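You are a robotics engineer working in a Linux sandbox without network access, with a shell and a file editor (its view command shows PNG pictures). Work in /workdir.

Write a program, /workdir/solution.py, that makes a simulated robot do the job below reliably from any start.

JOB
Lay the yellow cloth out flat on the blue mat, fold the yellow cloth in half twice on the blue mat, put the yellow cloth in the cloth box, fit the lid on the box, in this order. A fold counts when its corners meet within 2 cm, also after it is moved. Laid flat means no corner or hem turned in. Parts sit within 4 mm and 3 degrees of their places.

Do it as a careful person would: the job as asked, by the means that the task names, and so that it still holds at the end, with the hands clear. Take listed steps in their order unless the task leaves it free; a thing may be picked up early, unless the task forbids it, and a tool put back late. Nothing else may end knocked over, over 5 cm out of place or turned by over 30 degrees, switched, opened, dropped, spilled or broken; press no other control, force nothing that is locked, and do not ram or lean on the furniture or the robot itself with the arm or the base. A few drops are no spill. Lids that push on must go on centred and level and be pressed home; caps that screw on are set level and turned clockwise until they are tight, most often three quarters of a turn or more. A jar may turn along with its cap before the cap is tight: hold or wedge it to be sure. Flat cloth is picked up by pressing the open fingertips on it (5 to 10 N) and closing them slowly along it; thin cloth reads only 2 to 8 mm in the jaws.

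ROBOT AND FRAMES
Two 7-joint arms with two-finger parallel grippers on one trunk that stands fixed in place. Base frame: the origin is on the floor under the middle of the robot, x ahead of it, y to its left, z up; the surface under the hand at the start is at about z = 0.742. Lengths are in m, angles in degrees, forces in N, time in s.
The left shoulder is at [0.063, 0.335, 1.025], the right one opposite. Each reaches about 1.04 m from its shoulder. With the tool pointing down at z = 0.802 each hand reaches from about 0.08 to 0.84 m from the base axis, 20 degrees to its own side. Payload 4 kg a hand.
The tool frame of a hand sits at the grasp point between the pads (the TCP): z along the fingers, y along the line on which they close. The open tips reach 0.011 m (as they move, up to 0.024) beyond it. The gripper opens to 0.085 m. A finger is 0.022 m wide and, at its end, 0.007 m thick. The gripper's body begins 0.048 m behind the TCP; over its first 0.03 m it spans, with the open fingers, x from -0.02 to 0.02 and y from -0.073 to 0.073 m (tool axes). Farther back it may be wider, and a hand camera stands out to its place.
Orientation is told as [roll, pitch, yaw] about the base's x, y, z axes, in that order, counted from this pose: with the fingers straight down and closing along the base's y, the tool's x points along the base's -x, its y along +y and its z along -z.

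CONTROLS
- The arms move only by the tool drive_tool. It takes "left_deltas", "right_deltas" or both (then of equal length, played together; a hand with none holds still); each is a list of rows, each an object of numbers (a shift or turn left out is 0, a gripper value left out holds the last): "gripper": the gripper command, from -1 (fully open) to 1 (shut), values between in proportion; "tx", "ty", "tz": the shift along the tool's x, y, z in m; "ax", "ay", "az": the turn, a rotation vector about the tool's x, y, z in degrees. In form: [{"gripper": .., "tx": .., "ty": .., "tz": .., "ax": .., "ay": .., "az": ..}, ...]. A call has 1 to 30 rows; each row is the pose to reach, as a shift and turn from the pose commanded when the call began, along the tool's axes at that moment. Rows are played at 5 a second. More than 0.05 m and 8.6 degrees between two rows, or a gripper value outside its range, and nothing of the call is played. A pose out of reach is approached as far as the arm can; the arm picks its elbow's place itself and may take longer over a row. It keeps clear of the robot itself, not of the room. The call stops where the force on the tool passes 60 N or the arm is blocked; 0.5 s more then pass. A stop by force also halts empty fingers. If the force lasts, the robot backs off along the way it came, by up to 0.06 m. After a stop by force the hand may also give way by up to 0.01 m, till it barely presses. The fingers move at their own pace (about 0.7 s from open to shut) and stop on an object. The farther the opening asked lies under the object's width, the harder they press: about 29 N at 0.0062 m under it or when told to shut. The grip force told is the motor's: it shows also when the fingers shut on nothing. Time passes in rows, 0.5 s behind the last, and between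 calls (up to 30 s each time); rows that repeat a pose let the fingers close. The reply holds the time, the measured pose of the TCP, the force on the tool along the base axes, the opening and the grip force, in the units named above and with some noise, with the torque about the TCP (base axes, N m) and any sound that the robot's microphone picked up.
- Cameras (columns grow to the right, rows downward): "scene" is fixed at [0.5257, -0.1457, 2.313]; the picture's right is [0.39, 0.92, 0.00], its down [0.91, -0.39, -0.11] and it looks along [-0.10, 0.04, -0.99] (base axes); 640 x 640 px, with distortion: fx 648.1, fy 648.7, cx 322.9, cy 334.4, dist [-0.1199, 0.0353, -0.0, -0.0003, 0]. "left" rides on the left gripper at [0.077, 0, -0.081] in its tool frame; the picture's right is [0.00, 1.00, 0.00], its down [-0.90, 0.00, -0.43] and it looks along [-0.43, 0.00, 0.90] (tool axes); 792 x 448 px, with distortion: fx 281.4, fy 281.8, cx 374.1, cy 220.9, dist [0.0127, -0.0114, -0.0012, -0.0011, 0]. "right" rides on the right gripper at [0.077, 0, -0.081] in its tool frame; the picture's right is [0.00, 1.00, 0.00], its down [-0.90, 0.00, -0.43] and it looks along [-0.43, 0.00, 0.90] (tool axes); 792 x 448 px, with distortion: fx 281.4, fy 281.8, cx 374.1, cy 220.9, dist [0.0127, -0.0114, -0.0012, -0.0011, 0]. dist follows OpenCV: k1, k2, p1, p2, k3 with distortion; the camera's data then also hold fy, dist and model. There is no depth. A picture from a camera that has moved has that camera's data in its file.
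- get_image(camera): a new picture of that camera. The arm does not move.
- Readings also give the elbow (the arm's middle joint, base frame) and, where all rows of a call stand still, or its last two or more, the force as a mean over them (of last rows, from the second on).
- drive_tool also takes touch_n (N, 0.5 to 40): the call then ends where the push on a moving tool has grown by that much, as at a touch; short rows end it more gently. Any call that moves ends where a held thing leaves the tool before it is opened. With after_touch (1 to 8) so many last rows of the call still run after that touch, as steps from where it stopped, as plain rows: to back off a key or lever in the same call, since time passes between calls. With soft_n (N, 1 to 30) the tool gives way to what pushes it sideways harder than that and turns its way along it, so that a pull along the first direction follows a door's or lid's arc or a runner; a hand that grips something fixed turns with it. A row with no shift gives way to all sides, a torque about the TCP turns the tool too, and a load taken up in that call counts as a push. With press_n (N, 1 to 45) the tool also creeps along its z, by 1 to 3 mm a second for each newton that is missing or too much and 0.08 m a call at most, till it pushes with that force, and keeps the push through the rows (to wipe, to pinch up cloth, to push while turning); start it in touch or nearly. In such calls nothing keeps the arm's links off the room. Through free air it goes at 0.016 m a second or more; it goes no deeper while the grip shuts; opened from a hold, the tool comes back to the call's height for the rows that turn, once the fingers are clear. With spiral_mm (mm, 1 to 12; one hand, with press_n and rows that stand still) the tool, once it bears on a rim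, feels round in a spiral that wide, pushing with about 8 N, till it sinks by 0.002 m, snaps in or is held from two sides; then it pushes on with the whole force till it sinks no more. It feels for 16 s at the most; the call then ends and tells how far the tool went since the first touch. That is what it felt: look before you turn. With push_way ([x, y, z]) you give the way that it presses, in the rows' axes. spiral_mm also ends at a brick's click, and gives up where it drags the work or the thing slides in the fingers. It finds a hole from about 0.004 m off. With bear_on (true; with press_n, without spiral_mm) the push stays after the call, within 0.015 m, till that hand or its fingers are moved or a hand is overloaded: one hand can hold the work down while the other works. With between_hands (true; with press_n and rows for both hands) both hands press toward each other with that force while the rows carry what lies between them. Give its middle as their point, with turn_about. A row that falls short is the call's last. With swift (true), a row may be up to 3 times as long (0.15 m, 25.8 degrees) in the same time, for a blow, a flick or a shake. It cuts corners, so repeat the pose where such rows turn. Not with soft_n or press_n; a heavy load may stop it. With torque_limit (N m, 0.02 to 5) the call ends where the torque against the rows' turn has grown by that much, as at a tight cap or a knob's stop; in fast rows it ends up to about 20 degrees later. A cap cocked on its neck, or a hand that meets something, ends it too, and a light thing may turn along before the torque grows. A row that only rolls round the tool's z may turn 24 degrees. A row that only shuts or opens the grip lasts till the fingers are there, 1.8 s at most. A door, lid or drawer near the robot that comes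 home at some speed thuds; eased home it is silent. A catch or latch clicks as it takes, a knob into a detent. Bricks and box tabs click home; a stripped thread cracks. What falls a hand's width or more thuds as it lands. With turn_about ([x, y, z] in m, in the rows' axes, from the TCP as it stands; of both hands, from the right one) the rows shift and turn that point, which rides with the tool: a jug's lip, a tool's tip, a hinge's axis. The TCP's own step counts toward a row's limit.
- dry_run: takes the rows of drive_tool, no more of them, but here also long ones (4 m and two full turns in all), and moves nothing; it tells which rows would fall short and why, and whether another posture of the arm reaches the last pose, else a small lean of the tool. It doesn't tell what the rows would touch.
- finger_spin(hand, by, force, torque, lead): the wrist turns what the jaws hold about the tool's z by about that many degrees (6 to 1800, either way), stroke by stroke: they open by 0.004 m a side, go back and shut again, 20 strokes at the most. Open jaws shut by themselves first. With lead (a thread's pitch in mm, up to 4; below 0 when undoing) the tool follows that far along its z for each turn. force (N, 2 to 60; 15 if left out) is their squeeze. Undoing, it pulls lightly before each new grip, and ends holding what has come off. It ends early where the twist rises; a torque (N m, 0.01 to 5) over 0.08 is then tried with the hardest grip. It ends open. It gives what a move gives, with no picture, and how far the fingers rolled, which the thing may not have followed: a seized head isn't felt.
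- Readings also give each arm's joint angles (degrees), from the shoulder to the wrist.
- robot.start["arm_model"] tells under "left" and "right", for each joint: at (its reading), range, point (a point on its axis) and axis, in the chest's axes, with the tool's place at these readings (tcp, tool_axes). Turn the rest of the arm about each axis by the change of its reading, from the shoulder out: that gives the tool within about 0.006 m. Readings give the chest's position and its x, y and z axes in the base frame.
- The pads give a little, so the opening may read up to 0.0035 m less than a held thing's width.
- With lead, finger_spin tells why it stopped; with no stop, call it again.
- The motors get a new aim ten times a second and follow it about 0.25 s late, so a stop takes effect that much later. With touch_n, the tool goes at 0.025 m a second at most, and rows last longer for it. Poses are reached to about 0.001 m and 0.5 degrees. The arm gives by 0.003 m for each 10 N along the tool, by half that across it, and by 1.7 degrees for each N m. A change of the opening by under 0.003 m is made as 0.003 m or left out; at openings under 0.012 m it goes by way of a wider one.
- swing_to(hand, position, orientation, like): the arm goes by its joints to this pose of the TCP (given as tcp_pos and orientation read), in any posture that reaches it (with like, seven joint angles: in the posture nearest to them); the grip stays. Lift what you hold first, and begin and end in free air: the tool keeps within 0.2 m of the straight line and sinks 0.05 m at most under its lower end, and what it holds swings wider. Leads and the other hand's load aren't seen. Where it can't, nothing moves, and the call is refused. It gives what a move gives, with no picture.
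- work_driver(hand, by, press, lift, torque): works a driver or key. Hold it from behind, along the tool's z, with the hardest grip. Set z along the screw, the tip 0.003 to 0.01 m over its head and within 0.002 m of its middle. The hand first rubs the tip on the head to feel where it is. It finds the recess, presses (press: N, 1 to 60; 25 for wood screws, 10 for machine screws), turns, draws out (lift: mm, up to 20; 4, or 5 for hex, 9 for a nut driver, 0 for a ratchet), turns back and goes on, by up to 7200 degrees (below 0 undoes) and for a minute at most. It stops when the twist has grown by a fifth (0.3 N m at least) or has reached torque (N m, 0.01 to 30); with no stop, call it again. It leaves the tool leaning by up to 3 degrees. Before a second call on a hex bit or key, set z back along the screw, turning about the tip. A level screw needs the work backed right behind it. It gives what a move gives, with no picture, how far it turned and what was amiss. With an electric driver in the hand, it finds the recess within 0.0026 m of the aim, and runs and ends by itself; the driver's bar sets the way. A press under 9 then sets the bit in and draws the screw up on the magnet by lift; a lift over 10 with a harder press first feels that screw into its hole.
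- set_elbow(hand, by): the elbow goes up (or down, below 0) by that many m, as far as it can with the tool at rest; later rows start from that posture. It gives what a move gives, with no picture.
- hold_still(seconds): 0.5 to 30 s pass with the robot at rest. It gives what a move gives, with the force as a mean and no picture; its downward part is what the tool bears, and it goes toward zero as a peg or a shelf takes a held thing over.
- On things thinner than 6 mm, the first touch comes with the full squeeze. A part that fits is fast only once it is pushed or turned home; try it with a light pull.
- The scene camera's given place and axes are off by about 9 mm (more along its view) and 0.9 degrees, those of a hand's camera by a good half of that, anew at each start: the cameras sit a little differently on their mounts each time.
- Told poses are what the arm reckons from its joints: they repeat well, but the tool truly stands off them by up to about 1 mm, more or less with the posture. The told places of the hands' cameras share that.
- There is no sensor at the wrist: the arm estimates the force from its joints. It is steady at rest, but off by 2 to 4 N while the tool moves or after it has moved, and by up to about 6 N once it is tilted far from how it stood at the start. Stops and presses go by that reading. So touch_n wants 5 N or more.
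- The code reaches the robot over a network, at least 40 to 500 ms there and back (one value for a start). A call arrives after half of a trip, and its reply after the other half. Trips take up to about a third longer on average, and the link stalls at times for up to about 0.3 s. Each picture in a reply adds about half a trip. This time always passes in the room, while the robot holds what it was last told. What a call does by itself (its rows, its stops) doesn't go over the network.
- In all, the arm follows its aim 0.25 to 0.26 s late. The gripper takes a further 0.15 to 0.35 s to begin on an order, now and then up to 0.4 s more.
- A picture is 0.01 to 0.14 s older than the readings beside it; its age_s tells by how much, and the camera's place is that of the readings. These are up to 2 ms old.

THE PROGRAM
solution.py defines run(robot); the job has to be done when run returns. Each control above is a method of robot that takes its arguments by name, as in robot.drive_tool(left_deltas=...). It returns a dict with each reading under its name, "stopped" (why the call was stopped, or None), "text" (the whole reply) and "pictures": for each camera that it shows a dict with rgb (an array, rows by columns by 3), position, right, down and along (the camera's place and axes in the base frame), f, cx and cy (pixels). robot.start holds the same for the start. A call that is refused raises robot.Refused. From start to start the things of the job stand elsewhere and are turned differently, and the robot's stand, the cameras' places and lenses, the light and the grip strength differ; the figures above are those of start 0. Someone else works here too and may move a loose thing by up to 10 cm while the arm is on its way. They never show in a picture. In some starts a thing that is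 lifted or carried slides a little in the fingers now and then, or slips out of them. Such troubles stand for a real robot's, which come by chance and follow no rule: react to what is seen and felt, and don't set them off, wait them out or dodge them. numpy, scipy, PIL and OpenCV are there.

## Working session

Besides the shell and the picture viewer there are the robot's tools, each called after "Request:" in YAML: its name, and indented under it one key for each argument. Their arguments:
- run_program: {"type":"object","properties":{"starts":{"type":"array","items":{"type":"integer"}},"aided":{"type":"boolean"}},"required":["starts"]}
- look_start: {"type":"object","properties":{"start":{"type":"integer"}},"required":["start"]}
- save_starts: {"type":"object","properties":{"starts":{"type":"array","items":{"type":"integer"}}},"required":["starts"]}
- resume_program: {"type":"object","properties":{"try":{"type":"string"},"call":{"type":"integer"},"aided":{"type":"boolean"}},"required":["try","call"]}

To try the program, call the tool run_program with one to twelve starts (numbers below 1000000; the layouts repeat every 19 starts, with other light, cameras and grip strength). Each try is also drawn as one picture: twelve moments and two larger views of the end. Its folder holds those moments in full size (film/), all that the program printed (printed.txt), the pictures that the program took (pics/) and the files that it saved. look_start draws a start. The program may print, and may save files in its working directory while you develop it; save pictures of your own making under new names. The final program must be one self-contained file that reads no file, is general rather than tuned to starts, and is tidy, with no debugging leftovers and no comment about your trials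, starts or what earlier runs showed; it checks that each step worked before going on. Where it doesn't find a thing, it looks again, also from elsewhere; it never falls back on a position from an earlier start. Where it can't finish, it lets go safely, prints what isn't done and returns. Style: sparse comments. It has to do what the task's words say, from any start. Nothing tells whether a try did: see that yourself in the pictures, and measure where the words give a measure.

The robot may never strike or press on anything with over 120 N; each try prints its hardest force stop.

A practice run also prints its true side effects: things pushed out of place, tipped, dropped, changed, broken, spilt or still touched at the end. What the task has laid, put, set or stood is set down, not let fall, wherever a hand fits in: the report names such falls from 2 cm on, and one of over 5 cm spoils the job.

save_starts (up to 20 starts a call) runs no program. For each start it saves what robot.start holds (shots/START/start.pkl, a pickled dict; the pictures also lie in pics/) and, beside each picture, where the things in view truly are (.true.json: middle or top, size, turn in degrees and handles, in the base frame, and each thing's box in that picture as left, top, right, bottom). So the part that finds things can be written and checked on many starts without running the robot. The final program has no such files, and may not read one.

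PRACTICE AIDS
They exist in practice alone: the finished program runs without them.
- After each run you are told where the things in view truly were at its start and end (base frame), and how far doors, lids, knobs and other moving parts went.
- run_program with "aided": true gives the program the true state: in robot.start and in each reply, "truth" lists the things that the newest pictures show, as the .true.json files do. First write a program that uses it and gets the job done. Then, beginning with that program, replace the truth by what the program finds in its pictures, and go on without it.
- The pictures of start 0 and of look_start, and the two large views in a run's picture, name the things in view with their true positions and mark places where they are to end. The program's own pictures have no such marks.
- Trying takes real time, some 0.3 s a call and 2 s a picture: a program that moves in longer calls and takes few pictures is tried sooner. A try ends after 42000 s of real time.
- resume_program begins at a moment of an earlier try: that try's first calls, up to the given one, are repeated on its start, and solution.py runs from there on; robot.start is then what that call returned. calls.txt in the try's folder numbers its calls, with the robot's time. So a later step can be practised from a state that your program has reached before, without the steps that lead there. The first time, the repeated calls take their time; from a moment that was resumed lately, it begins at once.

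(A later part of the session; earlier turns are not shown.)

View /tmp/a.png

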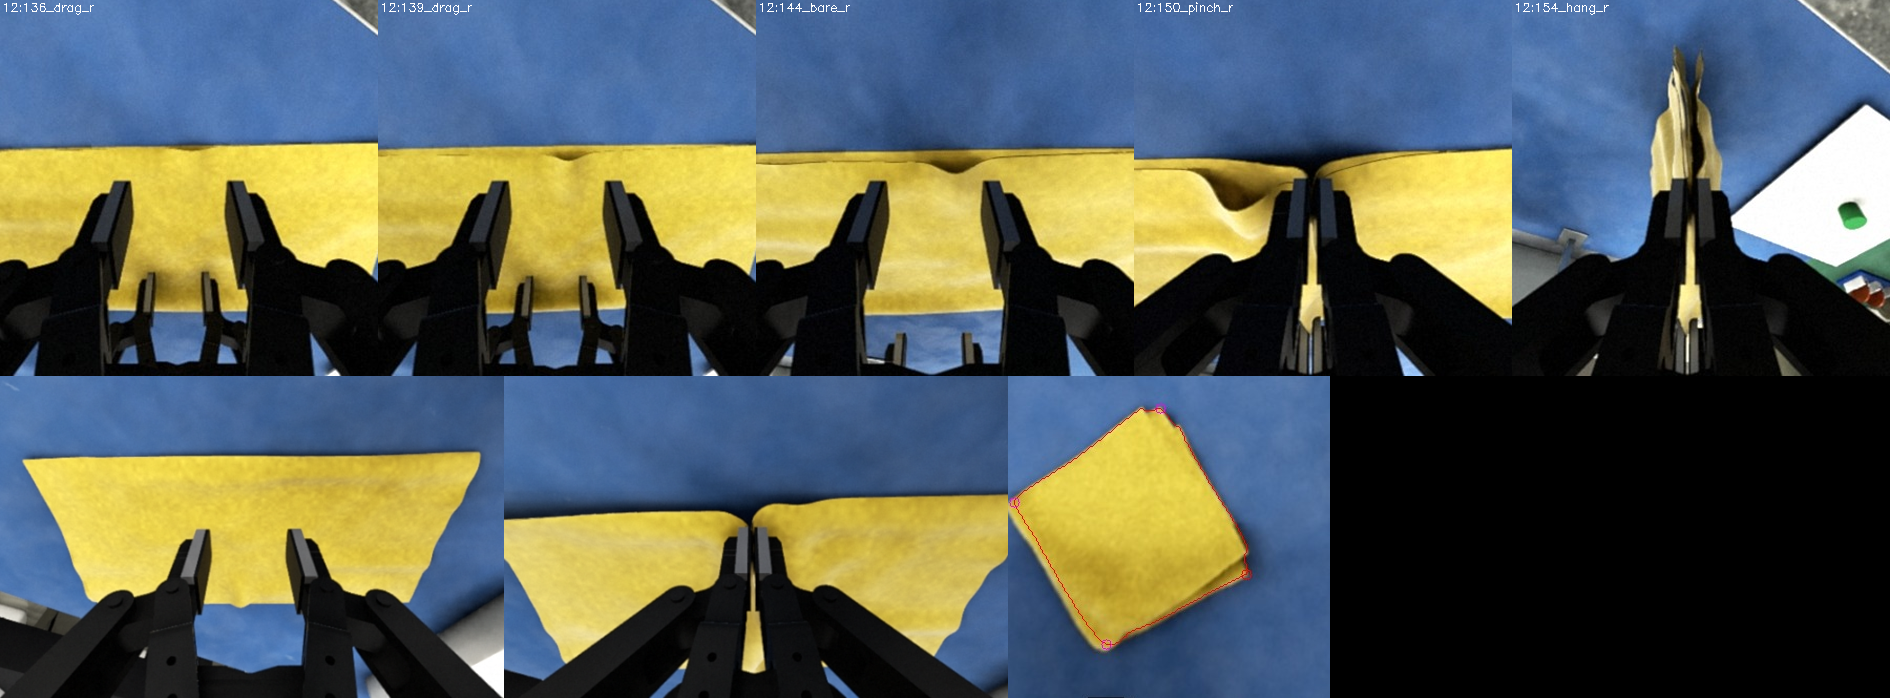

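```bash
cd /workdir && wc -l src/*.py && cat src/a_base.py src/b_shape.py
```

```text
  521 src/a_base.py
   90 src/b_shape.py
  110 src/c_job.py
  180 src/d_cloth.py
   83 src/dbg.py
  168 src/e_spread.py
  139 src/f_fold.py
  153 src/g_lid.py
   49 src/z_run.py
 1493 total
"""Lay the cloth flat, fold it twice, put it in its box and fit the lid.

Places are in the mat's frame: origin at its middle, x away from the robot, y to the left,
z the height over the mat. A hand's place is that of its closed fingertips.
"""
import re
from collections import namedtuple
from contextlib import suppress
from itertools import permutations, product

import cv2
import numpy as np
from scipy.optimize import least_squares
from scipy.spatial.transform import Rotation

HANDS = ("left", "right")
SIDE = {"left": 1, "right": -1}
OTHER = {"left": "right", "right": "left"}

TABLE_Z = 0.742
MAT = (0.487, 1.02)
TABLE_EDGE = -MAT[0] / 2
CLOTH = 0.355
BOX, BOX_HEIGHT = 0.25, 0.045
LID, LID_HEIGHT, LID_PLUG = 0.254, 0.010, 0.006
SIGN_X, SIGN_TOP = 0.195, 0.38

TIP = 0.025
WRIST = 0.335
UPPER_ARM, FOREARM = 0.421, 0.314
OPEN = 0.085
DOWN = np.diag([-1.0, 1.0, -1.0])


class Trouble(Exception):
    """A step did not work; it may be tried again."""


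class Slipped(Trouble):
    """Something has left the fingers."""


def heading(degrees):
    return np.array([np.cos(np.radians(degrees)), np.sin(np.radians(degrees))])


def bearing(v):
    return np.degrees(np.arctan2(v[1], v[0]))


def norm(v):
    return np.linalg.norm(v, axis=-1)


def unit(v):
    return v / np.maximum(norm(v), 1e-9)[..., None]


def across(v):
    return np.stack([-v[..., 1], v[..., 0]], -1)


def wrap(angle, period):
    return (angle + period / 2) % period - period / 2


def turn_z(degrees):
    return Rotation.from_euler("z", degrees, degrees=True).as_matrix()


def at_height(xy, z):
    xy = np.asarray(xy, float)
    return np.concatenate([xy, np.broadcast_to(np.asarray(z, float)[..., None], xy.shape[:-1] + (1,))], -1)


class Frame:
    """The mat's frame within the base frame; it lies far ahead until the mat is found."""

    def __init__(self):
        self.origin, self.axes = np.array([1.0, 0.0, TABLE_Z]), np.eye(3)

    def shift(self, centre, yaw):
        self.origin, self.axes = self.to_base(at_height(centre, 0)), self.axes @ turn_z(yaw)

    def to_base(self, points):
        return self.origin + np.asarray(points) @ self.axes.T

    def from_base(self, points):
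        return (np.asarray(points) - self.origin) @ self.axes


# ---------------------------------------------------------------- moving

def spot(xy=None, z=None, yaw=None, grip=None, tilt=None):
    """A waypoint; what is left out stays. tilt: degrees that the wrist leans toward x and y."""
    nan = np.nan
    return np.array([*((nan, nan) if xy is None else xy[:2]), nan if z is None else z, nan if yaw is None else yaw,
                     *((nan, nan) if tilt is None else tilt), nan if grip is None else grip], float)


def finger_shortfall(width):
    """How much less far the tips reach at this opening than when shut."""
    return np.interp(width, [0, 0.02, 0.03, 0.04, 0.06, OPEN], [0, 0.0002, 0.0007, 0.0016, 0.005, 0.013])


class Arms:
    def __init__(self, robot, frame):
        self.robot, self.frame, self.reply = robot, frame, robot.start
        chest = np.array(robot.start["chest position"])
        self.shoulder = {h: chest + robot.start["arm_model"][h]["point"][1] for h in HANDS}
        self.aim, self.at = {}, {}
        self.adopt()

    def measured(self, hand):
        turn = Rotation.from_euler("xyz", self.reply[hand + "_orientation"], degrees=True).as_matrix()
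        return np.array(self.reply[hand + "_tcp_pos"], float), turn @ DOWN

    def tip(self, hand):
        position, axes = self.measured(hand)
        return self.frame.from_base(position + TIP * axes[:, 2])

    def width(self, hand):
        return self.reply[hand + "_grip_width"]

    def squeeze(self, hand):
        return self.reply[hand + "_grasp_force"]

    def force(self, hand):
        return np.array(self.reply[hand + "_force"]) @ self.frame.axes

    def adopt(self, hands=HANDS):
        """Take the measured poses as the commanded ones."""
        for h in hands:
            self.aim[h] = self.measured(h)
            turn = self.frame.axes.T @ self.aim[h][1] @ DOWN
            lean = np.degrees(np.arccos(np.clip(turn[2, 2], -1, 1))) * unit(turn[:2, 2])
            yaw = bearing((self.leaning(lean).T @ turn)[:, 0])
            near, grip = (self.at[h][3], self.at[h][6]) if h in self.at else (0.0, self.width(h))
            self.at[h] = spot(self.tip(h), self.tip(h)[2], near + wrap(yaw - near, 360), grip, lean)

    @staticmethod
    def leaning(tilt):
        return Rotation.from_rotvec([-tilt[1], tilt[0], 0], degrees=True).as_matrix()

    def reaches(self, hand, tip, axes):
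        """Whether the arm takes this pose, clear of the sign behind the mat."""
        foot, up = self.frame.from_base(tip), -axes[:, 2] @ self.frame.axes
        if foot[2] < SIGN_TOP and foot[0] + up[0] * max(0.08, 0.3 - foot[2]) > SIGN_X - 0.063:
            return False
        arm = tip - WRIST * axes[:, 2] - self.shoulder[hand]
        length = norm(arm)
        if length > 0.72:
            return False
        at_wrist = np.arccos(np.clip((length ** 2 + FOREARM ** 2 - UPPER_ARM ** 2) / (2 * length * FOREARM), -1, 1))
        return np.degrees(np.arccos(arm @ axes[:, 2] / length) - at_wrist) < 102

    def has_room(self, hand, tip, axes):
        """Whether the wrist is far enough from the shoulder for the elbow."""
        arm = tip - WRIST * axes[:, 2] - self.shoulder[hand]
        return norm(arm) > 0.265 and norm(arm - [0, 0, UPPER_ARM]) > 0.36

    def takes(self, hand, xy, yaw, tilt):
        """Whether the hand can stand on the mat like this."""
        pose = self.frame.to_base(at_height(xy, 0.01)), self.frame.axes @ self.leaning(tilt) @ turn_z(yaw) @ DOWN
        return self.reaches(hand, *pose) and self.has_room(hand, *pose)

    def solve(self, hand, s):
        """The TCP's pose for a waypoint, with as much more lean as the arm needs."""
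        tip = self.frame.to_base(s[:3])

        def axes(lean):
            return self.frame.axes @ self.leaning(s[4:6] + lean) @ turn_z(s[3]) @ DOWN

        if self.has_room(hand, tip, axes(0)):
            fits, way = self.reaches, unit(self.frame.from_base(self.shoulder[hand])[:2] - s[:2])
        else:
            fits, way = self.has_room, heading(0)
        low, high = 0.0, 0.0 if fits(hand, tip, axes(0)) else 70.0
        while high - low > 0.1:
            middle = (low + high) / 2
            low, high = (low, middle) if fits(hand, tip, axes(middle * way)) else (middle, high)
        return tip - TIP * axes(high * way)[:, 2], axes(high * way)

    def level_tilt(self, hand, xy, yaw, most=16):
        """The least lean that reaches xy and keeps both fingertips on the mat, or None."""
        tilts = (lean * heading(yaw) for lean in sorted(range(-most, most + 1, 2), key=abs))
        return next((tilt for tilt in tilts if self.takes(hand, xy, yaw, 0.95 * tilt)), None)

    def clearance(self, spots):
        """Roughly, the room left between the two hands and forearms."""
        hands, wrists, forearms = [], [], []
        for h in HANDS:
            position, axes = self.solve(h, spots[h])
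            hands.append(position + np.linspace([-0.02, 0, -0.08], [0.06, 0, -0.08], 4) @ axes.T)
            wrists.append(position[None] - (WRIST - TIP) * axes[:, 2])
            forearms.append(np.linspace(wrists[-1][0], self.shoulder[h], 30)[:18])
        return min(norm(a[:, None, :2] - b[:, :2]).min() for a, b in (hands, (wrists[0], forearms[1]), (wrists[1], forearms[0]))) - 0.095

    def move(self, paths, step=0.045, **options):
        """Lead hands through their waypoints together. Returns whether a touch ended the move."""
        paths = {h: [p] if isinstance(p, np.ndarray) else list(p) for h, p in paths.items()}
        track = {h: [self.at[h]] for h in paths}
        for k in range(max(len(p) for p in paths.values())):
            ends = {h: p[min(k, len(p) - 1)] for h, p in paths.items()}
            ends = {h: np.where(np.isnan(e), track[h][-1], e) for h, e in ends.items()}
            count = max(self.row_count(h, track[h][-1], ends[h], step) for h in paths)
            for h in paths:
                track[h] += list(np.linspace(track[h][-1], ends[h], count + 1)[1:])
        total = len(next(iter(track.values())))
        for first in range(1, total, 30):
            stopped = self.play({h: t[first:first + 30] for h, t in track.items()}, options)
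            if stopped and "touch_n" in options and "as was asked" in stopped:
                return True
            if stopped and "left the tool" in stopped and any(h + " hand" in stopped and self.at[h][6] > 0.04 for h in paths):
                return self.move({h: t[first + int(re.search(r"row (\d+)", stopped)[1]) - 1:] for h, t in track.items()}, step, **options)
            if stopped:
                raise (Slipped if "left the tool" in stopped else Trouble)(stopped)
        return False

    def row_count(self, hand, a, b, step):
        count = max(1, int(np.ceil(max(norm(b[:3] - a[:3]) / step, norm(b[3:6] - a[3:6]) / 7.5) - 1e-6)))
        while count < 200:
            poses = [self.solve(hand, s) for s in np.linspace(a, b, count + 1)]
            if all(norm(q[0] - p[0]) < 0.047 and np.trace(p[1].T @ q[1]) > 1 + 2 * np.cos(np.radians(7.8))
                   for p, q in zip(poses, poses[1:])):
                break
            count += 1 + count // 8
        return count

    @staticmethod
    def next_pose(last, wanted):
        """The wanted pose, turned no farther from the last than a row allows."""
        turn = Rotation.from_matrix(last[1].T @ wanted[1]).as_rotvec(degrees=True)
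        axes = last[1] @ Rotation.from_rotvec(unit(turn) * min(norm(turn), 8.3), degrees=True).as_matrix()
        return wanted[0] + TIP * (wanted[1] - axes)[:, 2], axes

    def play(self, track, options):
        """Drive the rows of one call. Returns why it stopped, or None."""
        rows, ends = {}, {}
        for h, spots in track.items():
            position, axes = self.aim[h]
            rows[h + "_deltas"] = []
            ends[h] = self.aim[h]
            for s in spots:
                ends[h] = self.next_pose(ends[h], self.solve(h, s))
                delta = [*(axes.T @ (ends[h][0] - position)),
                         *Rotation.from_matrix(axes.T @ ends[h][1]).as_rotvec(degrees=True),
                         np.clip(1 - 2 * s[6] / OPEN, -1, 1)]
                rows[h + "_deltas"].append(dict(zip(("tx", "ty", "tz", "ax", "ay", "az", "gripper"), map(float, delta))))
        try:
            self.reply = self.robot.drive_tool(**rows, **options)
        except self.robot.Refused as refusal:
            return str(refusal)
        stopped = self.reply["stopped"]
        for h, spots in track.items():
            self.aim[h], self.at[h] = ends[h], spots[-1].copy()
        dbg_move(self, track, options)  #DBG
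        short = [h for h in track if norm(self.measured(h)[0] - ends[h][0]) > 0.015]
        if stopped or short:
            self.adopt(track)
            return stopped or f"the {short[0]} hand fell short"
        for h in track:
            if self.at[h][2] > 0.04 and norm(self.force(h)) < 5 and norm(self.measured(h)[0] - ends[h][0]) > 0.0015:
                self.aim[h] = (self.measured(h)[0], ends[h][1])
        return None

    def wait(self, seconds):
        self.reply = self.robot.hold_still(seconds=seconds)

    def feel_round(self, hand):
        """Press lightly and feel in a spiral for the place where the held thing sinks in."""
        self.reply = self.robot.drive_tool(**{hand + "_deltas": [{"tz": 0.0}] * 3}, press_n=9, spiral_mm=5)
        self.adopt([hand])
        dbg("spiral", self.reply["text"][:300])  #DBG

    def swing_home(self, hand):
        """Bring the arm into a posture with its elbow out and room to turn the wrist."""
        side = SIDE[hand]
        position = self.shoulder[hand] + [0.32, -0.02 * side, 0.04]
        self.reply = self.robot.swing_to(hand=hand, position=[float(v) for v in position],
                                         orientation=[0, 0, 30 * side], like=[-38, 14, -50, 98, 11, 73, 130])
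        self.at[hand][3] = 30 * side
        self.adopt([hand])

    def awkward(self, hand):
        _, lift, twist, *_ = self.reply[hand + "_joint angles"]
        return lift < 5 or not -85 < twist < -20


# ---------------------------------------------------------------- seeing

def yellowness(rgb):
    return (np.minimum(rgb[..., 0], rgb[..., 1]) - rgb[..., 2]) / (rgb.sum(-1) + 45)


def blueness(rgb):
    return np.minimum(rgb[..., 2] - rgb[..., 0], 2.5 * (rgb[..., 2] - rgb[..., 1])) / (rgb.sum(-1) + 45)


def greenness(rgb):
    return (rgb[..., 1] - np.maximum(rgb[..., 0], rgb[..., 2])) / (rgb.sum(-1) + 45)


def paleness(rgb):
    return rgb.min(-1) / (rgb.max(-1) + 40)


class View:
    """A picture with its camera. mount: the camera's error (shift, turn), in its own axes."""

    def __init__(self, picture, frame, mount, hand=None):
        self.rgb = np.asarray(picture["rgb"], np.float32)
        self.frame, self.mount, self.hand = frame, mount, hand
        self.told = np.array(picture["position"]), np.array([picture[k] for k in ("right", "down", "along")])
        self.focal = np.array([picture["f"], picture.get("fy", picture["f"])])
        self.centre = np.array([picture["cx"], picture["cy"]])
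        self.dist = np.array(picture.get("dist", np.zeros(5)), float)
        self.clear = np.ones(self.rgb.shape[:2], np.float32)
        if hand:
            self.mask_fingers()

    def mask_fingers(self):
        rgb = cv2.blur(self.rgb, (3, 3))
        dark = (rgb.max(-1) < 125) & (blueness(rgb) < 0.1) & (yellowness(rgb) < 0.12) & (greenness(rgb) < 0.1)
        dark[:int(self.centre[1] + 0.1 * self.focal[1])] = False
        self.clear[cv2.dilate(cv2.morphologyEx(dark.astype(np.uint8), cv2.MORPH_OPEN, np.ones((7, 7))), np.ones((7, 7))) > 0] = 0

    def pose(self):
        position, axes = self.told
        return (self.frame.from_base(position + self.mount[:3] @ axes),
                Rotation.from_rotvec(self.mount[3:]).as_matrix() @ axes @ self.frame.axes)

    def project(self, points):
        position, axes = self.pose()
        c = (np.asarray(points) - position) @ axes.T
        depth = np.maximum(c[..., 2], 1e-3)
        x, y = c[..., 0] / depth, c[..., 1] / depth
        k1, k2, p1, p2, k3 = self.dist
        r2 = x * x + y * y
        gain = 1 + r2 * (k1 + r2 * (k2 + r2 * k3))
        pixels = np.stack([x * gain + 2 * p1 * x * y + p2 * (r2 + 2 * x * x),
                           y * gain + p1 * (r2 + 2 * y * y) + 2 * p2 * x * y], -1) * self.focal + self.centre
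        return np.where((r2 < 2.8)[..., None], pixels, -99.0)

    def sample(self, points):
        """Colours at a 2D array of places, and whether each is in plain sight."""
        pixels = self.project(points).astype(np.float32)
        return (cv2.remap(self.rgb, pixels, None, cv2.INTER_LINEAR, borderMode=cv2.BORDER_REPLICATE),
                cv2.remap(self.clear, pixels, None, cv2.INTER_LINEAR) > 0.99)

    def sight(self, points):
        """Lines of sight to places, in the camera's axes."""
        position, axes = self.pose()
        return (points - position) @ axes.T

    def land(self, sights, z):
        position, axes = self.pose()
        rays = sights @ axes
        return position[:2] + rays[..., :2] * ((z - position[2]) / rays[..., 2])[..., None]


class Grid:
    """Square cells on a level plane; rows run along x, columns along y."""

    def __init__(self, low, high, cell):
        self.low, self.cell = np.array(low, float), cell
        self.xy = np.stack(np.meshgrid(*[np.arange(a, b, cell) for a, b in zip(low, high)], indexing="ij"), -1)

    def place(self, row_column):
        return self.low + np.asarray(row_column) * self.cell

    def share(self, views, test, z=0.0):
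        """For each cell, the share of the views that see it in which it passes the test; NaN if unseen."""
        hits, seen = 0.0, 0.0
        for view in views:
            rgb, clear = view.sample(at_height(self.xy, z))
            hits, seen = hits + (test(rgb) & clear), seen + clear
        return np.where(seen > 0, hits / np.maximum(seen, 1), np.nan)


class Slab:
    """A level rectangle with upright sides from foot to top."""

    def __init__(self, centre, yaw, size, foot, top):
        self.centre, self.yaw, self.size = np.array(centre, float), float(yaw), np.ones(2) * size
        self.foot, self.top = foot, top

    def sides(self):
        for k in range(4):
            yield heading(self.yaw + 90 * k), self.size[k % 2] / 2, self.size[1 - k % 2] / 2

    def corners(self):
        return np.array([self.centre + out * reach + across(out) * half for out, reach, half in self.sides()])

    def distance(self, xy):
        """How far places lie outside the rim; below zero inside."""
        return np.max([(xy - self.centre) @ out - reach for out, reach, _ in self.sides()], 0)


def best_rectangle(grid, share, size, yaws, allowed=True):
    """Centre, yaw and score of the rectangle that best covers the share and ends where it ends."""
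    signed = np.nan_to_num(2 * share - 1).astype(np.float32)
    radius = int((np.hypot(*size) / 2 + 0.04) / grid.cell)
    offsets = np.stack(np.mgrid[-radius:radius + 1, -radius:radius + 1], -1) * grid.cell
    best = (None, 0.0, -1.0)
    for yaw in yaws:
        beyond = np.maximum(abs(offsets @ heading(yaw)) - size[0] / 2, abs(offsets @ heading(yaw + 90)) - size[1] / 2)
        inside, ring = (beyond < 0) & (beyond > -0.03), (beyond > 0) & (beyond < 0.03)
        kernel = (inside / inside.sum() - ring / ring.sum()) / 4 + (beyond < 0) / (beyond < 0).sum() / 2
        score = np.where(allowed, cv2.filter2D(signed, -1, kernel.astype(np.float32), borderType=cv2.BORDER_CONSTANT), -1)
        peak = np.unravel_index(np.argmax(score), score.shape)
        if score[peak] > best[2]:
            best = (grid.place(peak), yaw, float(score[peak]))
    return best


def outline_marks(views, slab, tone, step, span):
    """Where each view shows the slab's outline: (view, side, height, lines of sight)."""
    marks = []
    offsets = np.linspace(-span - 0.004, span + 0.004, int((span + 0.004) / 0.00025) + 1)
    for view in views:
        eye = view.pose()[0]
        for k, (out, reach, half) in enumerate(slab.sides()):
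            z = slab.foot if (eye[:2] - slab.centre) @ out > reach else slab.top
            line = slab.centre + out * reach + np.linspace(0.02 - half, half - 0.02, 24)[:, None] * across(out)
            rgb, clear = view.sample(at_height(line[:, None] + offsets[:, None] * out, z))
            level = tone(rgb)
            drop = level[:, :-16] - level[:, 16:]
            found = []
            for i, j in enumerate(drop.argmax(1)):
                if drop[i, j] > step and clear[i, j:j + 17].all():
                    slope = np.maximum(-np.diff(level[i, j:j + 17]), 0) ** 2
                    found.append(line[i] + out * (slope @ (offsets[j:j + 16] + 0.00025) / slope.sum()))
            if len(found) >= 4:
                marks.append((view, k, z, view.sight(at_height(found, z))))
    return marks


def outline_gaps(marks, slab):
    sides = list(slab.sides())
    return np.concatenate([(view.land(sights, z) - slab.centre) @ sides[k][0] - sides[k][1] for view, k, z, sights in marks])


def fit_slabs(jobs, mounts=()):
    """Fit slabs to their outlines, and with them the given camera mounts.

    jobs: (slab, views, tone, step). Returns for each the share of its marks that lie on the outline."""
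    slabs = [job[0] for job in jobs]
    sizes = [s.size.copy() for s in slabs]
    quality = [0.0] * len(jobs)
    for span in (0.02, 0.008, 0.004):
        marks = [outline_marks(views, slab, tone, step, span) for slab, views, tone, step in jobs]
        if any(len({m[1] for m in found}) < 3 for found in marks):
            return [0.0] * len(jobs)

        def residuals(v):
            priors = []
            for i, slab in enumerate(slabs):
                slab.centre, slab.yaw, slab.size = v[4 * i:4 * i + 2] / 1000, v[4 * i + 2], sizes[i] + v[4 * i + 3] / 1000
                priors.append(v[4 * i + 3])
            for i, mount in enumerate(mounts):
                mount[:] = v[4 * len(slabs) + 6 * i:][:6] / 1000
                priors += list(mount / ([0.005] * 3 + [0.01] * 3))
            return np.concatenate([outline_gaps(m, s) / 0.001 for m, s in zip(marks, slabs)] + [priors])

        start = np.concatenate([[*s.centre * 1000, s.yaw, 0] for s in slabs] + [m * 1000 for m in mounts])
        residuals(least_squares(residuals, start, loss="soft_l1" if span > 0.01 else "cauchy", max_nfev=40).x)
        quality = [float(np.mean(abs(outline_gaps(m, s)) < 0.002)) * min(1.0, sum(len(x[3]) for x in m) / 50)
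                   for m, s in zip(marks, slabs)]
    return quality


def whiteness(rgb):
    return rgb.min(-1) / 255


def is_pale(rgb):
    return paleness(rgb) > 0.55


def is_green(rgb):
    return greenness(rgb) > 0.1


def disc(radius, hole=0):
    """A kernel that averages over a disc or a ring; its radii are in cells."""
    distance = norm(np.stack(np.mgrid[-radius:radius + 1, -radius:radius + 1], -1))
    kernel = np.float32((distance < radius) & (distance >= hole))
    return kernel / kernel.sum()


def locate_mat(views):
    grid = Grid((-1.0, -0.9), (0.15, 0.9), 0.008)
    centre, yaw, score = best_rectangle(grid, grid.share(views, lambda c: blueness(c) > 0.1), MAT, range(-20, 21))
    return Slab(centre, yaw, MAT, 0, 0) if score > 0.1 else None


def locate_lid(views):
    grid = Grid((-0.36, -0.66), (0.36, 0.7), 0.005)
    green = np.nan_to_num(grid.share(views, is_green, 0.025)) > 0.45
    centre, yaw, score = best_rectangle(grid, grid.share(views, is_pale, LID_HEIGHT), (LID, LID), range(-45, 45, 3),
                                        cv2.dilate(green.astype(np.uint8), np.ones((7, 7))) > 0)
    return Slab(centre, yaw, LID, LID_HEIGHT, LID_HEIGHT) if score > 0.5 else None


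def locate_knob(view):
    grid = Grid((-0.3, -0.56), (0.2, 0.56), 0.003)
    green, pale = (np.nan_to_num(grid.share([view], test, 0.03)).astype(np.float32) for test in (is_green, is_pale))
    score = cv2.filter2D(green, -1, disc(8)) * (cv2.filter2D(pale, -1, disc(25, 16)) > 0.8)
    return grid.place(np.unravel_index(np.argmax(score), score.shape)) if score.max() > 0.25 else None


def locate_box(views, lid):
    grid = Grid((-0.36, -0.66), (0.36, 0.66), 0.005)
    allowed = (abs(grid.xy[..., 0]) < 0.2) & (abs(grid.xy[..., 1]) < 0.5) & (norm(grid.xy - lid.centre) > 0.18)
    share = grid.share(views, lambda c: is_pale(c) | (yellowness(c) > 0.12), BOX_HEIGHT * 0.7)
    pale = np.nan_to_num(grid.share(views, is_pale, BOX_HEIGHT * 0.7))
    allowed &= cv2.blur(pale, (48, 48)) > 0.3
    centre, yaw, score = best_rectangle(grid, share, (BOX, BOX), range(-45, 45, 3), allowed)
    return Slab(centre, yaw, BOX, 0.002, BOX_HEIGHT) if score > 0.45 else None



def is_yellow(rgb):
    return yellowness(rgb) > 0.08


class Corner:
    """A tip of the outline: its place, the way into the cloth, and how square it is."""

    def __init__(self, xy, inward, score):
        self.xy, self.inward, self.score = xy, inward, score


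class Shape:
    """The cloth's outline on the mat."""

    def __init__(self, views, z=0.002):
        self.views = views
        self.grid = Grid((TABLE_EDGE - 0.004, -0.56), (0.28, 0.52), 0.002)
        share = self.grid.share(views, is_yellow, z)
        mask = cv2.morphologyEx((np.nan_to_num(share) > 0.99).astype(np.uint8), cv2.MORPH_CLOSE, np.ones((3, 3)))
        contours = cv2.findContours(mask, cv2.RETR_EXTERNAL, cv2.CHAIN_APPROX_NONE)[0]
        contour = max(contours, key=cv2.contourArea, default=None)
        if contour is None or cv2.contourArea(contour) * self.grid.cell ** 2 < 0.002:
            raise Trouble("the cloth is not in sight")
        self.mask = cv2.drawContours(np.zeros_like(mask), [contour], 0, 1, -1).astype(np.float32)
        self.outline = self.grid.place(contour[:, 0, ::-1])
        self.cover = self.mask.sum() * self.grid.cell ** 2 / CLOTH ** 2
        self.centre = self.grid.xy[self.mask > 0].mean(0)
        self.loose = np.maximum(self.mask, np.nan_to_num(share, nan=1) > 0).astype(np.float32)

    def sample(self, layer, points):
        cells = ((points - self.grid.low) / self.grid.cell)[..., ::-1].astype(np.float32)
        return cv2.remap(layer, cells.reshape(len(cells), -1, 2), None, cv2.INTER_LINEAR).reshape(cells.shape[:-1])

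    def corners(self, radius=0.06):
        """The tips of the outline, the squarest first."""
        angles = np.arange(0, 360, 4)
        fan = heading(angles).T[:, None] * np.linspace(0.012, radius, 8)[:, None]
        cover, loose = (self.sample(m, self.outline[:, None, None] + fan).mean(-1) for m in (self.mask, self.loose))
        off = abs(wrap(angles[:, None] - angles, 360))
        wedge, flanks = off < 45, (off > 45) & (off < 90)
        score = cover @ (wedge / wedge.sum(0)) - loose @ ((off > 45) / flanks.sum(0))
        best = score.max(1) * (self.outline[:, 0] > TABLE_EDGE + 0.007)
        found = []
        for i in np.argsort(-best):
            if best[i] > 0.2 and all(norm(self.outline[i] - c.xy) > 0.05 for c in found):
                found.append(Corner(self.outline[i], unit(cover[i] @ heading(angles).T), float(best[i])))
        return found

    def hem_near(self, xy):
        """The point of the outline nearest to xy."""
        point = self.outline[np.argmin(norm(self.outline - xy))]
        around = heading(np.arange(0, 360, 10)).T
        return Corner(point, unit(self.sample(self.mask, point + 0.02 * around[None])[0] @ around), 0.0)

    def square_corner(self, corner):
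        """Where the two hems beside a square corner meet; None if they are not about there."""
        hems = np.array([heading(bearing(corner.inward) + turn) for turn in (-45, 45)])
        xy = corner.xy
        for span in (0.035, 0.012):
            local = (self.outline - xy) @ hems.T
            beside = [local[(abs(local[:, k]) < span) & (abs(local[:, 1 - k] - span - 0.02) < 0.02), k] for k in (0, 1)]
            if min(map(len, beside)) < 8:
                return None
            xy = xy + np.array([np.median(b) - self.grid.cell / 2 for b in beside]) @ hems
        return Corner(xy, corner.inward, corner.score)

    def rectangle(self):
        """The rectangle that the outline follows best, its yaw within 45 degrees of zero."""
        yaw = wrap(cv2.minAreaRect(np.float32(self.outline * 1000))[2], 90)
        axes = np.array([heading(yaw), heading(yaw + 90)])
        low, high = np.percentile(self.outline @ axes.T, [6, 94], axis=0)
        return Slab((low + high) / 2 @ axes, yaw, high - low + self.grid.cell, 0, 0)

    def misfit(self, slab):
        """How far the outline and the rim of the slab are apart at worst."""
        corners = slab.corners()
        gaps = norm(np.linspace(corners, np.roll(corners, 1, 0), 100).reshape(-1, 1, 2) - self.outline)
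        return max(gaps.min(0).max(), gaps.min(1).max())

    def folded(self, times):
        """The rectangle, if the outline is that of the cloth lying flat and folded so many times; else None."""
        slab = self.rectangle()
        off = slab.size - CLOTH / np.array([(1, 1), (2, 1), (2, 2)][times])
        neat = off.min() > -0.01 and off.max() < 0.011 and self.misfit(slab) < (0.018 if times else 0.014)
        return slab if neat and self.cover * 2 ** times > 0.955 and not self.overhangs() else None

    def overhangs(self):
        return self.outline[:, 0].min() < TABLE_EDGE + 0.002
```

```bash
cd /workdir && cat src/c_job.py src/d_cloth.py
```

```text
# ---------------------------------------------------------------- the job

LID_PARK = np.array([-0.08, 0.43])
KNOB_HEIGHT, KNOB_GRIP = 0.038, 0.017
FROM_HEM, PINCH = 0.016, 0.041
FOUR_LAYERS = 0.0025
FAR_HEM = 0.135
SQUARE = 0.68
STEPS = ("laying the cloth flat", "the first fold", "the second fold", "putting the cloth in the box", "fitting the lid")

# A pinch at a corner. inset: from the corner to the fingers. carry: the yaw at which the cloth leads to the other hand.
Hold = namedtuple("Hold", "yaw tilt inset carry cost")


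class Job:
    def __init__(self, robot):
        self.robot, self.frame = robot, Frame()
        self.arms = Arms(robot, self.frame)
        self.mounts = {camera: np.zeros(6) for camera in ("scene",) + HANDS}
        self.lid = self.box = None
        self.held = {}
        self.done = 0

    def look(self, camera):
        picture = self.robot.get_image(camera=camera)["pictures"][camera]
        return View(picture, self.frame, self.mounts[camera], camera if camera in HANDS else None)

    def bearing_from_shoulder(self, hand, xy):
        return bearing(xy - self.frame.from_base(self.arms.shoulder[hand])[:2])

    def easy_yaw(self, hand, xy, spare=25):
        """A yaw near zero that the wrist takes over xy."""
        side = SIDE[hand]
        return side * max(0.0, side * self.bearing_from_shoulder(hand, xy) + spare)

    def move(self, step=0.045, **paths):
        self.arms.move(paths, step)

    def rise(self, hand, z=0.11):
        return spot(z=max(z, self.arms.at[hand][2]))

    def travel(self, goals, z=0.09):
        """Take hands through free air to new places, one after the other where they would come close."""
        arms = self.arms
        start = {h: np.where(np.arange(7) == 2, max(z, at[2]), at) for h, at in arms.at.items()}
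        end = {h: np.where(np.isnan(goals[h]), start[h], goals[h]) if h in goals else start[h] for h in HANDS}
        plans = [[start, end]] + [[start, {**start, h: end[h]}, end] for h in HANDS]
        plan = max(plans, key=lambda stages: min(0.03, *(arms.clearance({h: a[h] + u * (b[h] - a[h]) for h in HANDS})
                                                         for a, b in zip(stages, stages[1:]) for u in np.linspace(0.1, 0.9, 9))))
        self.move(**{h: [stage[h] for stage in plan] for h in goals})

    def viewpoint(self, hand, xy, z=0.3):
        return spot(xy, z, self.easy_yaw(hand, np.array(xy), 10), OPEN, (0, 0))

    def park(self, hand):
        self.travel({hand: self.viewpoint(hand, (-0.1, 0.43 * SIDE[hand]))})

    # ------------------------------------------------------------ getting ready

    def get_ready(self):
        arms = self.arms
        with suppress(Trouble):
            self.move(**{h: spot(self.frame.from_base(arms.shoulder[h] + [0.32, -0.02 * SIDE[h], 0]), 0.31, grip=OPEN) for h in HANDS})
        for hand in HANDS:
            arms.swing_home(hand)
        views = [self.look(h) for h in HANDS]
        self.find_mat(views)
        self.find_box_and_lid()
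        views += self.calibrate()
        self.refine_mat(views)

    def find_mat(self, views):
        mat = locate_mat(views) or locate_mat(views + [self.look("scene")])
        if mat is None:
            raise Trouble("the mat is not in sight")
        self.frame.shift(mat.centre, mat.yaw)
        self.refine_mat(views)

    def refine_mat(self, views):
        mat = Slab((0, 0), 0, MAT, 0, 0)
        if fit_slabs([(mat, views, blueness, 0.08)])[0] > 0.4:
            self.frame.shift(mat.centre, mat.yaw)
            for slab in filter(None, (self.lid, self.box)):
                slab.centre, slab.yaw = (slab.centre - mat.centre) @ turn_z(mat.yaw)[:2, :2], slab.yaw - mat.yaw
        self.arms.adopt()
        dbg("mat", self.frame.origin, bearing(self.frame.axes[:, 0]), _T.get("blue mat"))  #DBG

    def find_box_and_lid(self):
        self.move(**{h: spot((-0.06, 0.3 * SIDE[h]), 0.33, self.easy_yaw(h, np.array([-0.06, 0.3 * SIDE[h]])), OPEN, (0, 0)) for h in HANDS})
        views = [self.look(h) for h in HANDS]
        self.lid = locate_lid(views)
        self.box = self.lid and locate_box(views, self.lid)
        if not self.box:
            raise Trouble("the box or its lid is not in sight")

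    def calibrate(self):
        """Measure how the hand cameras sit, on the lid and on the box."""
        slabs = {"left": self.lid, "right": self.box}
        views = {h: [] for h in HANDS}
        for turn, z, aside in ((175, 0.27, 0), (100, 0.22, 0), (25, 0.27, 0.1), (25, 0.27, -0.1)):
            self.move(**{h: spot(s.centre + [0, aside], z, self.easy_yaw(h, s.centre, turn)) for h, s in slabs.items()})
            for h in HANDS:
                views[h].append(self.look(h))
        for h, slab in slabs.items():
            quality = fit_slabs([(slab, views[h], whiteness, 0.15)], [self.mounts[h]])
            dbg("calib", h, quality, self.mounts[h], slab.centre, slab.yaw, slab.size)  #DBG
        dbg_truth(self.frame, "box lid"); dbg_truth(self.frame, "cloth box"); dbg_state(self)  #DBG
        return views["left"] + views["right"]

    # ------------------------------------------------------------ handling cloth

    @property
    def middle(self):
        """The y at which the cloth is laid: halfway between box and lid."""
        return (self.box.corners()[:, 1].max() + LID_PARK[1] - LID / 2) / 2

    def survey(self):
        for x, apart in ((-0.09, 0.15), (-0.05, 0.34)):
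            places = {h: self.viewpoint(h, (x, self.middle + apart * SIDE[h]), 0.33) for h in HANDS}
            self.travel(places)
            for hand in filter(self.arms.awkward, HANDS):
                with suppress(self.robot.Refused):
                    dbg("SWING", hand)  #DBG
                    self.arms.swing_home(hand)
                    self.travel({hand: places[hand]})
            with suppress(Trouble):
                shape = Shape([self.look(h) for h in HANDS]); dbg_shape(self, shape, "survey"); return shape  #DBG
                return Shape([self.look(h) for h in HANDS])
        raise Trouble("the cloth is not in sight")

    def survey_with(self, hand):
        views = []
        for y in (0.22, 0.04):
            self.travel({hand: self.viewpoint(hand, (-0.11, self.middle + SIDE[hand] * y), 0.33)})
            views.append(self.look(hand))
        shape = Shape(views[::-1]); dbg_shape(self, shape, "survey1"); return shape  #DBG
        return Shape(views)

    def plan_hold(self, hand, corner, partner=None):
        """The handiest pinch that closes along one of the corner's hems; None if there is none.

        partner: where the other hand holds the cloth."""
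        side, inward = SIDE[hand], bearing(corner.inward)
        toward = self.bearing_from_shoulder(hand, corner.xy + 0.04 * corner.inward)
        swing = wrap(-90 * side - (inward if partner is None else bearing(partner - corner.xy)), 360)
        options = []
        for quarter, skew in product(range(4), range(-40, 41, 10)):
            turn = (side * (inward + 45 + 90 * quarter + skew - toward) + 3) % 360 - 3
            yaw, along = toward + side * turn, 45 if quarter % 2 else -45
            inset = 0.048 * heading(inward + along) + 0.026 * heading(inward - along) if corner.score > 0.6 else 0.03 * corner.inward
            xy = corner.xy + inset
            tilt = self.arms.level_tilt(hand, xy, yaw, 28) if turn < 280 and self.box.distance(xy) > 0.035 else None
            if tilt is None:
                continue
            camera = np.array([[0.1, 0.025, -0.11], [0.1, -0.025, -0.11]]) @ (self.arms.leaning(tilt) @ turn_z(yaw) @ DOWN).T
            carry = side * (yaw + swing) if partner is not None else 50 + wrap(side * (yaw + swing) - 50, 360)
            twist = abs(carry - np.clip(carry, 0, 100))
            if xy[0] + camera[:, 0].max() < SIGN_X and twist < 100:
                cost = 2 * abs(skew) + norm(tilt) + twist + 0.6 * abs(carry - (90 if partner is not None else 45))
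                options.append(Hold(yaw, tilt, inset, side * carry, cost))
        return min(options, key=lambda hold: hold.cost, default=None)

    @staticmethod
    def over(corner, hold, z=0.09, grip=OPEN):
        return spot(corner.xy + hold.inset, z, hold.yaw, grip, hold.tilt)

    def touch(self, hands):
        self.move(0.02, **{h: spot(z=min(0.014, self.arms.at[h][2])) for h in hands})
        for hand in hands:
            if not self.arms.move({hand: spot(z=-0.018)}, 0.004, touch_n=6):
                raise Trouble("the fingers did not meet the mat")

    def slide_fingers(self, hands, width, press, still=0):
        """Open or shut the fingers slowly while their tips press on the cloth. still: the way to a finger that stays in place."""
        paths = {}
        for h in hands:
            at = self.arms.at[h]
            first = at[6]
            widths = np.arange(first, 0.0149, -0.005) if width < first else [first, *np.arange(0.015, width + 0.001, 0.005)]
            paths[h] = [spot(at[:2] + still * (first - w) / 2, grip=w,
                             z=at[2] - press + finger_shortfall(first) - finger_shortfall(w) + 0.0003 * (k % 2))
                        for k, w in enumerate(widths)] + [spot(grip=width)]
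        self.move(**paths)

    def pinch_here(self, hands, press, still=0, thickest=0.006):
        """Press the open fingertips on the cloth, shut them and lift a little. Returns the hands that got nothing."""
        arms = self.arms
        self.touch(hands)
        self.held.update({h: arms.at[h][3] for h in hands})
        with suppress(Slipped):
            self.slide_fingers(hands, 0, press, still)
        lift = [spot(z=0.015, grip=0), spot()]
        paths = {h: lift for h in hands}
        anew = {h: [spot(z=arms.at[h][2] + 0.001), spot(grip=0.014), spot(), spot(grip=0), spot(), *lift] for h in hands}
        for _ in range(3):
            with suppress(Slipped):
                self.move(0.01, **paths)
            dbg("GRIP", _, *[f"{h[0]}:{arms.width(h) * 1000:.1f}/{arms.squeeze(h):.0f}" for h in paths])  #DBG
            paths = {h: anew[h] for h in hands if arms.width(h) > 0.0007 and (arms.squeeze(h) < 8 or arms.width(h) > thickest)}
            if not paths:
                break
        empty = [h for h in hands if arms.width(h) < 0.0007]
        if empty: dbg("MISS", empty)  #DBG
        for h in empty:
            del self.held[h]
        return empty

    def corner_under(self, hand, corner):
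        """The corner as it is seen from close by."""
        near = Shape([self.look(hand)])
        seen = (corner.score > SQUARE and near.square_corner(corner)
                or min(near.corners(0.04) + [near.hem_near(corner.xy)], key=lambda c: norm(c.xy - corner.xy) - 0.02 * (c.score > 0)))
        dbg_map("close", self, near.views, [seen.xy, corner.xy], [near.outline]); dbg("close", hand, corner.xy, seen.xy, round(seen.score, 2))  #DBG
        if norm(seen.xy - corner.xy) > 0.025 or seen.inward @ corner.inward < 0.5:
            raise Trouble("the cloth is no longer where it was seen")
        return Corner(seen.xy, corner.inward, corner.score)

    def pinch(self, corners, holds):
        """Pinch up the top layer at these corners."""
        for attempt in range(3):
            self.travel({h: self.over(c, holds[h]) for h, c in corners.items()})
            corners = {h: self.corner_under(h, c) for h, c in corners.items()}
            self.move(0.03, **{h: self.over(c, holds[h], 0.05, PINCH + 0.004 * attempt) for h, c in corners.items()})
            empty = self.pinch_here(corners, 0.0025 + 0.0007 * attempt)
            self.held.update({h: holds[h].carry for h in corners if h not in empty})
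            if not empty:
                return
            corners = {h: Corner(corners[h].xy, corners[h].inward, 0.5) for h in empty}
        raise Trouble("the cloth could not be pinched")

    def check_holds(self):
        for hand in self.held:
            if self.arms.width(hand) < 0.0004:
                raise Trouble(f"the {hand} hand has lost the cloth")

    def release(self, width, still=0):
        """Set the pinched cloth down and draw the pleat out with the opening fingers."""
        hands = list(self.held)
        self.touch(hands)
        self.slide_fingers(hands, width, 0.0018, still)
        self.held = {}
        self.move(0.02, **{h: spot(z=0.06) for h in hands})

    def unhand(self, hands):
        self.held = {h: yaw for h, yaw in self.held.items() if h not in hands}
        self.move(0.025, **{h: [spot(grip=max(0.055, self.arms.at[h][6])), spot(), self.rise(h, 0.08)] for h in hands})

    def holding(self, hand, x, aside, z, lean=0):
        """A waypoint on the hand's own side at which the held cloth leads toward the other hand."""
        side, xy = SIDE[hand], np.array([x, self.middle + SIDE[hand] * aside])
        return spot(xy, z, side * np.clip(side * self.held[hand], side * self.easy_yaw(hand, xy, 0), 100), None, (0, side * lean))

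    def pair(self, x, z, gap):
        return {h: self.holding(h, x, gap / 2, z, np.clip(300 * (0.27 - gap), 0, 25)) for h in HANDS}

    def move_pair(self, waypoints, step=0.03, **options):
        self.arms.move({h: [w[h] for w in waypoints] for h in HANDS}, step, **options)
        self.check_holds()

    def gap(self):
        return norm(self.arms.tip("left") - self.arms.tip("right"))

    def trail(self, hand):
        """Hang the cloth from one hand and draw it out along the mat."""
        path = ((-0.08, max(0.3, self.arms.at[hand][2])), (-0.19, 0.43), (-0.17, 0.415), (-0.1, 0.37), (0.045, 0.255),
                (0.145, 0.15), (0.2, 0.07), (0.22, 0.025), (0.22, 0.015))
        self.move(0.03, **{hand: [self.rise(hand)] + [self.holding(hand, -0.04, *point) for point in path]})
        self.check_holds()

    def let_go(self):
        """Bring whatever cloth the hands still hold down on the mat, and open them."""
        arms = self.arms
        for most in (2, 1, 1):
            with suppress(Trouble):
                held = [h for h in self.held if 0.0003 < arms.width(h) < 0.02][:most]
                self.held = {h: self.held[h] for h in held}
                for h in set(HANDS) - set(held):
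                    self.open_hand(h, 0.055)
                    self.move(**{h: self.rise(h, 0.07)})
                astray = any(arms.at[h][2] > 0.06 or arms.at[h][0] < TABLE_EDGE + 0.045 for h in held)
                if astray and len(held) == 1:
                    self.park(OTHER[held[0]])
                    self.trail(held[0])
                elif astray:
                    shift = [-0.05, self.middle] - np.mean([arms.at[h][:2] for h in held], 0)
                    self.move(0.025, **{h: [spot(arms.at[h][:2] + shift), spot(z=0.04)] for h in held})
                break
        self.unhand(HANDS)
```

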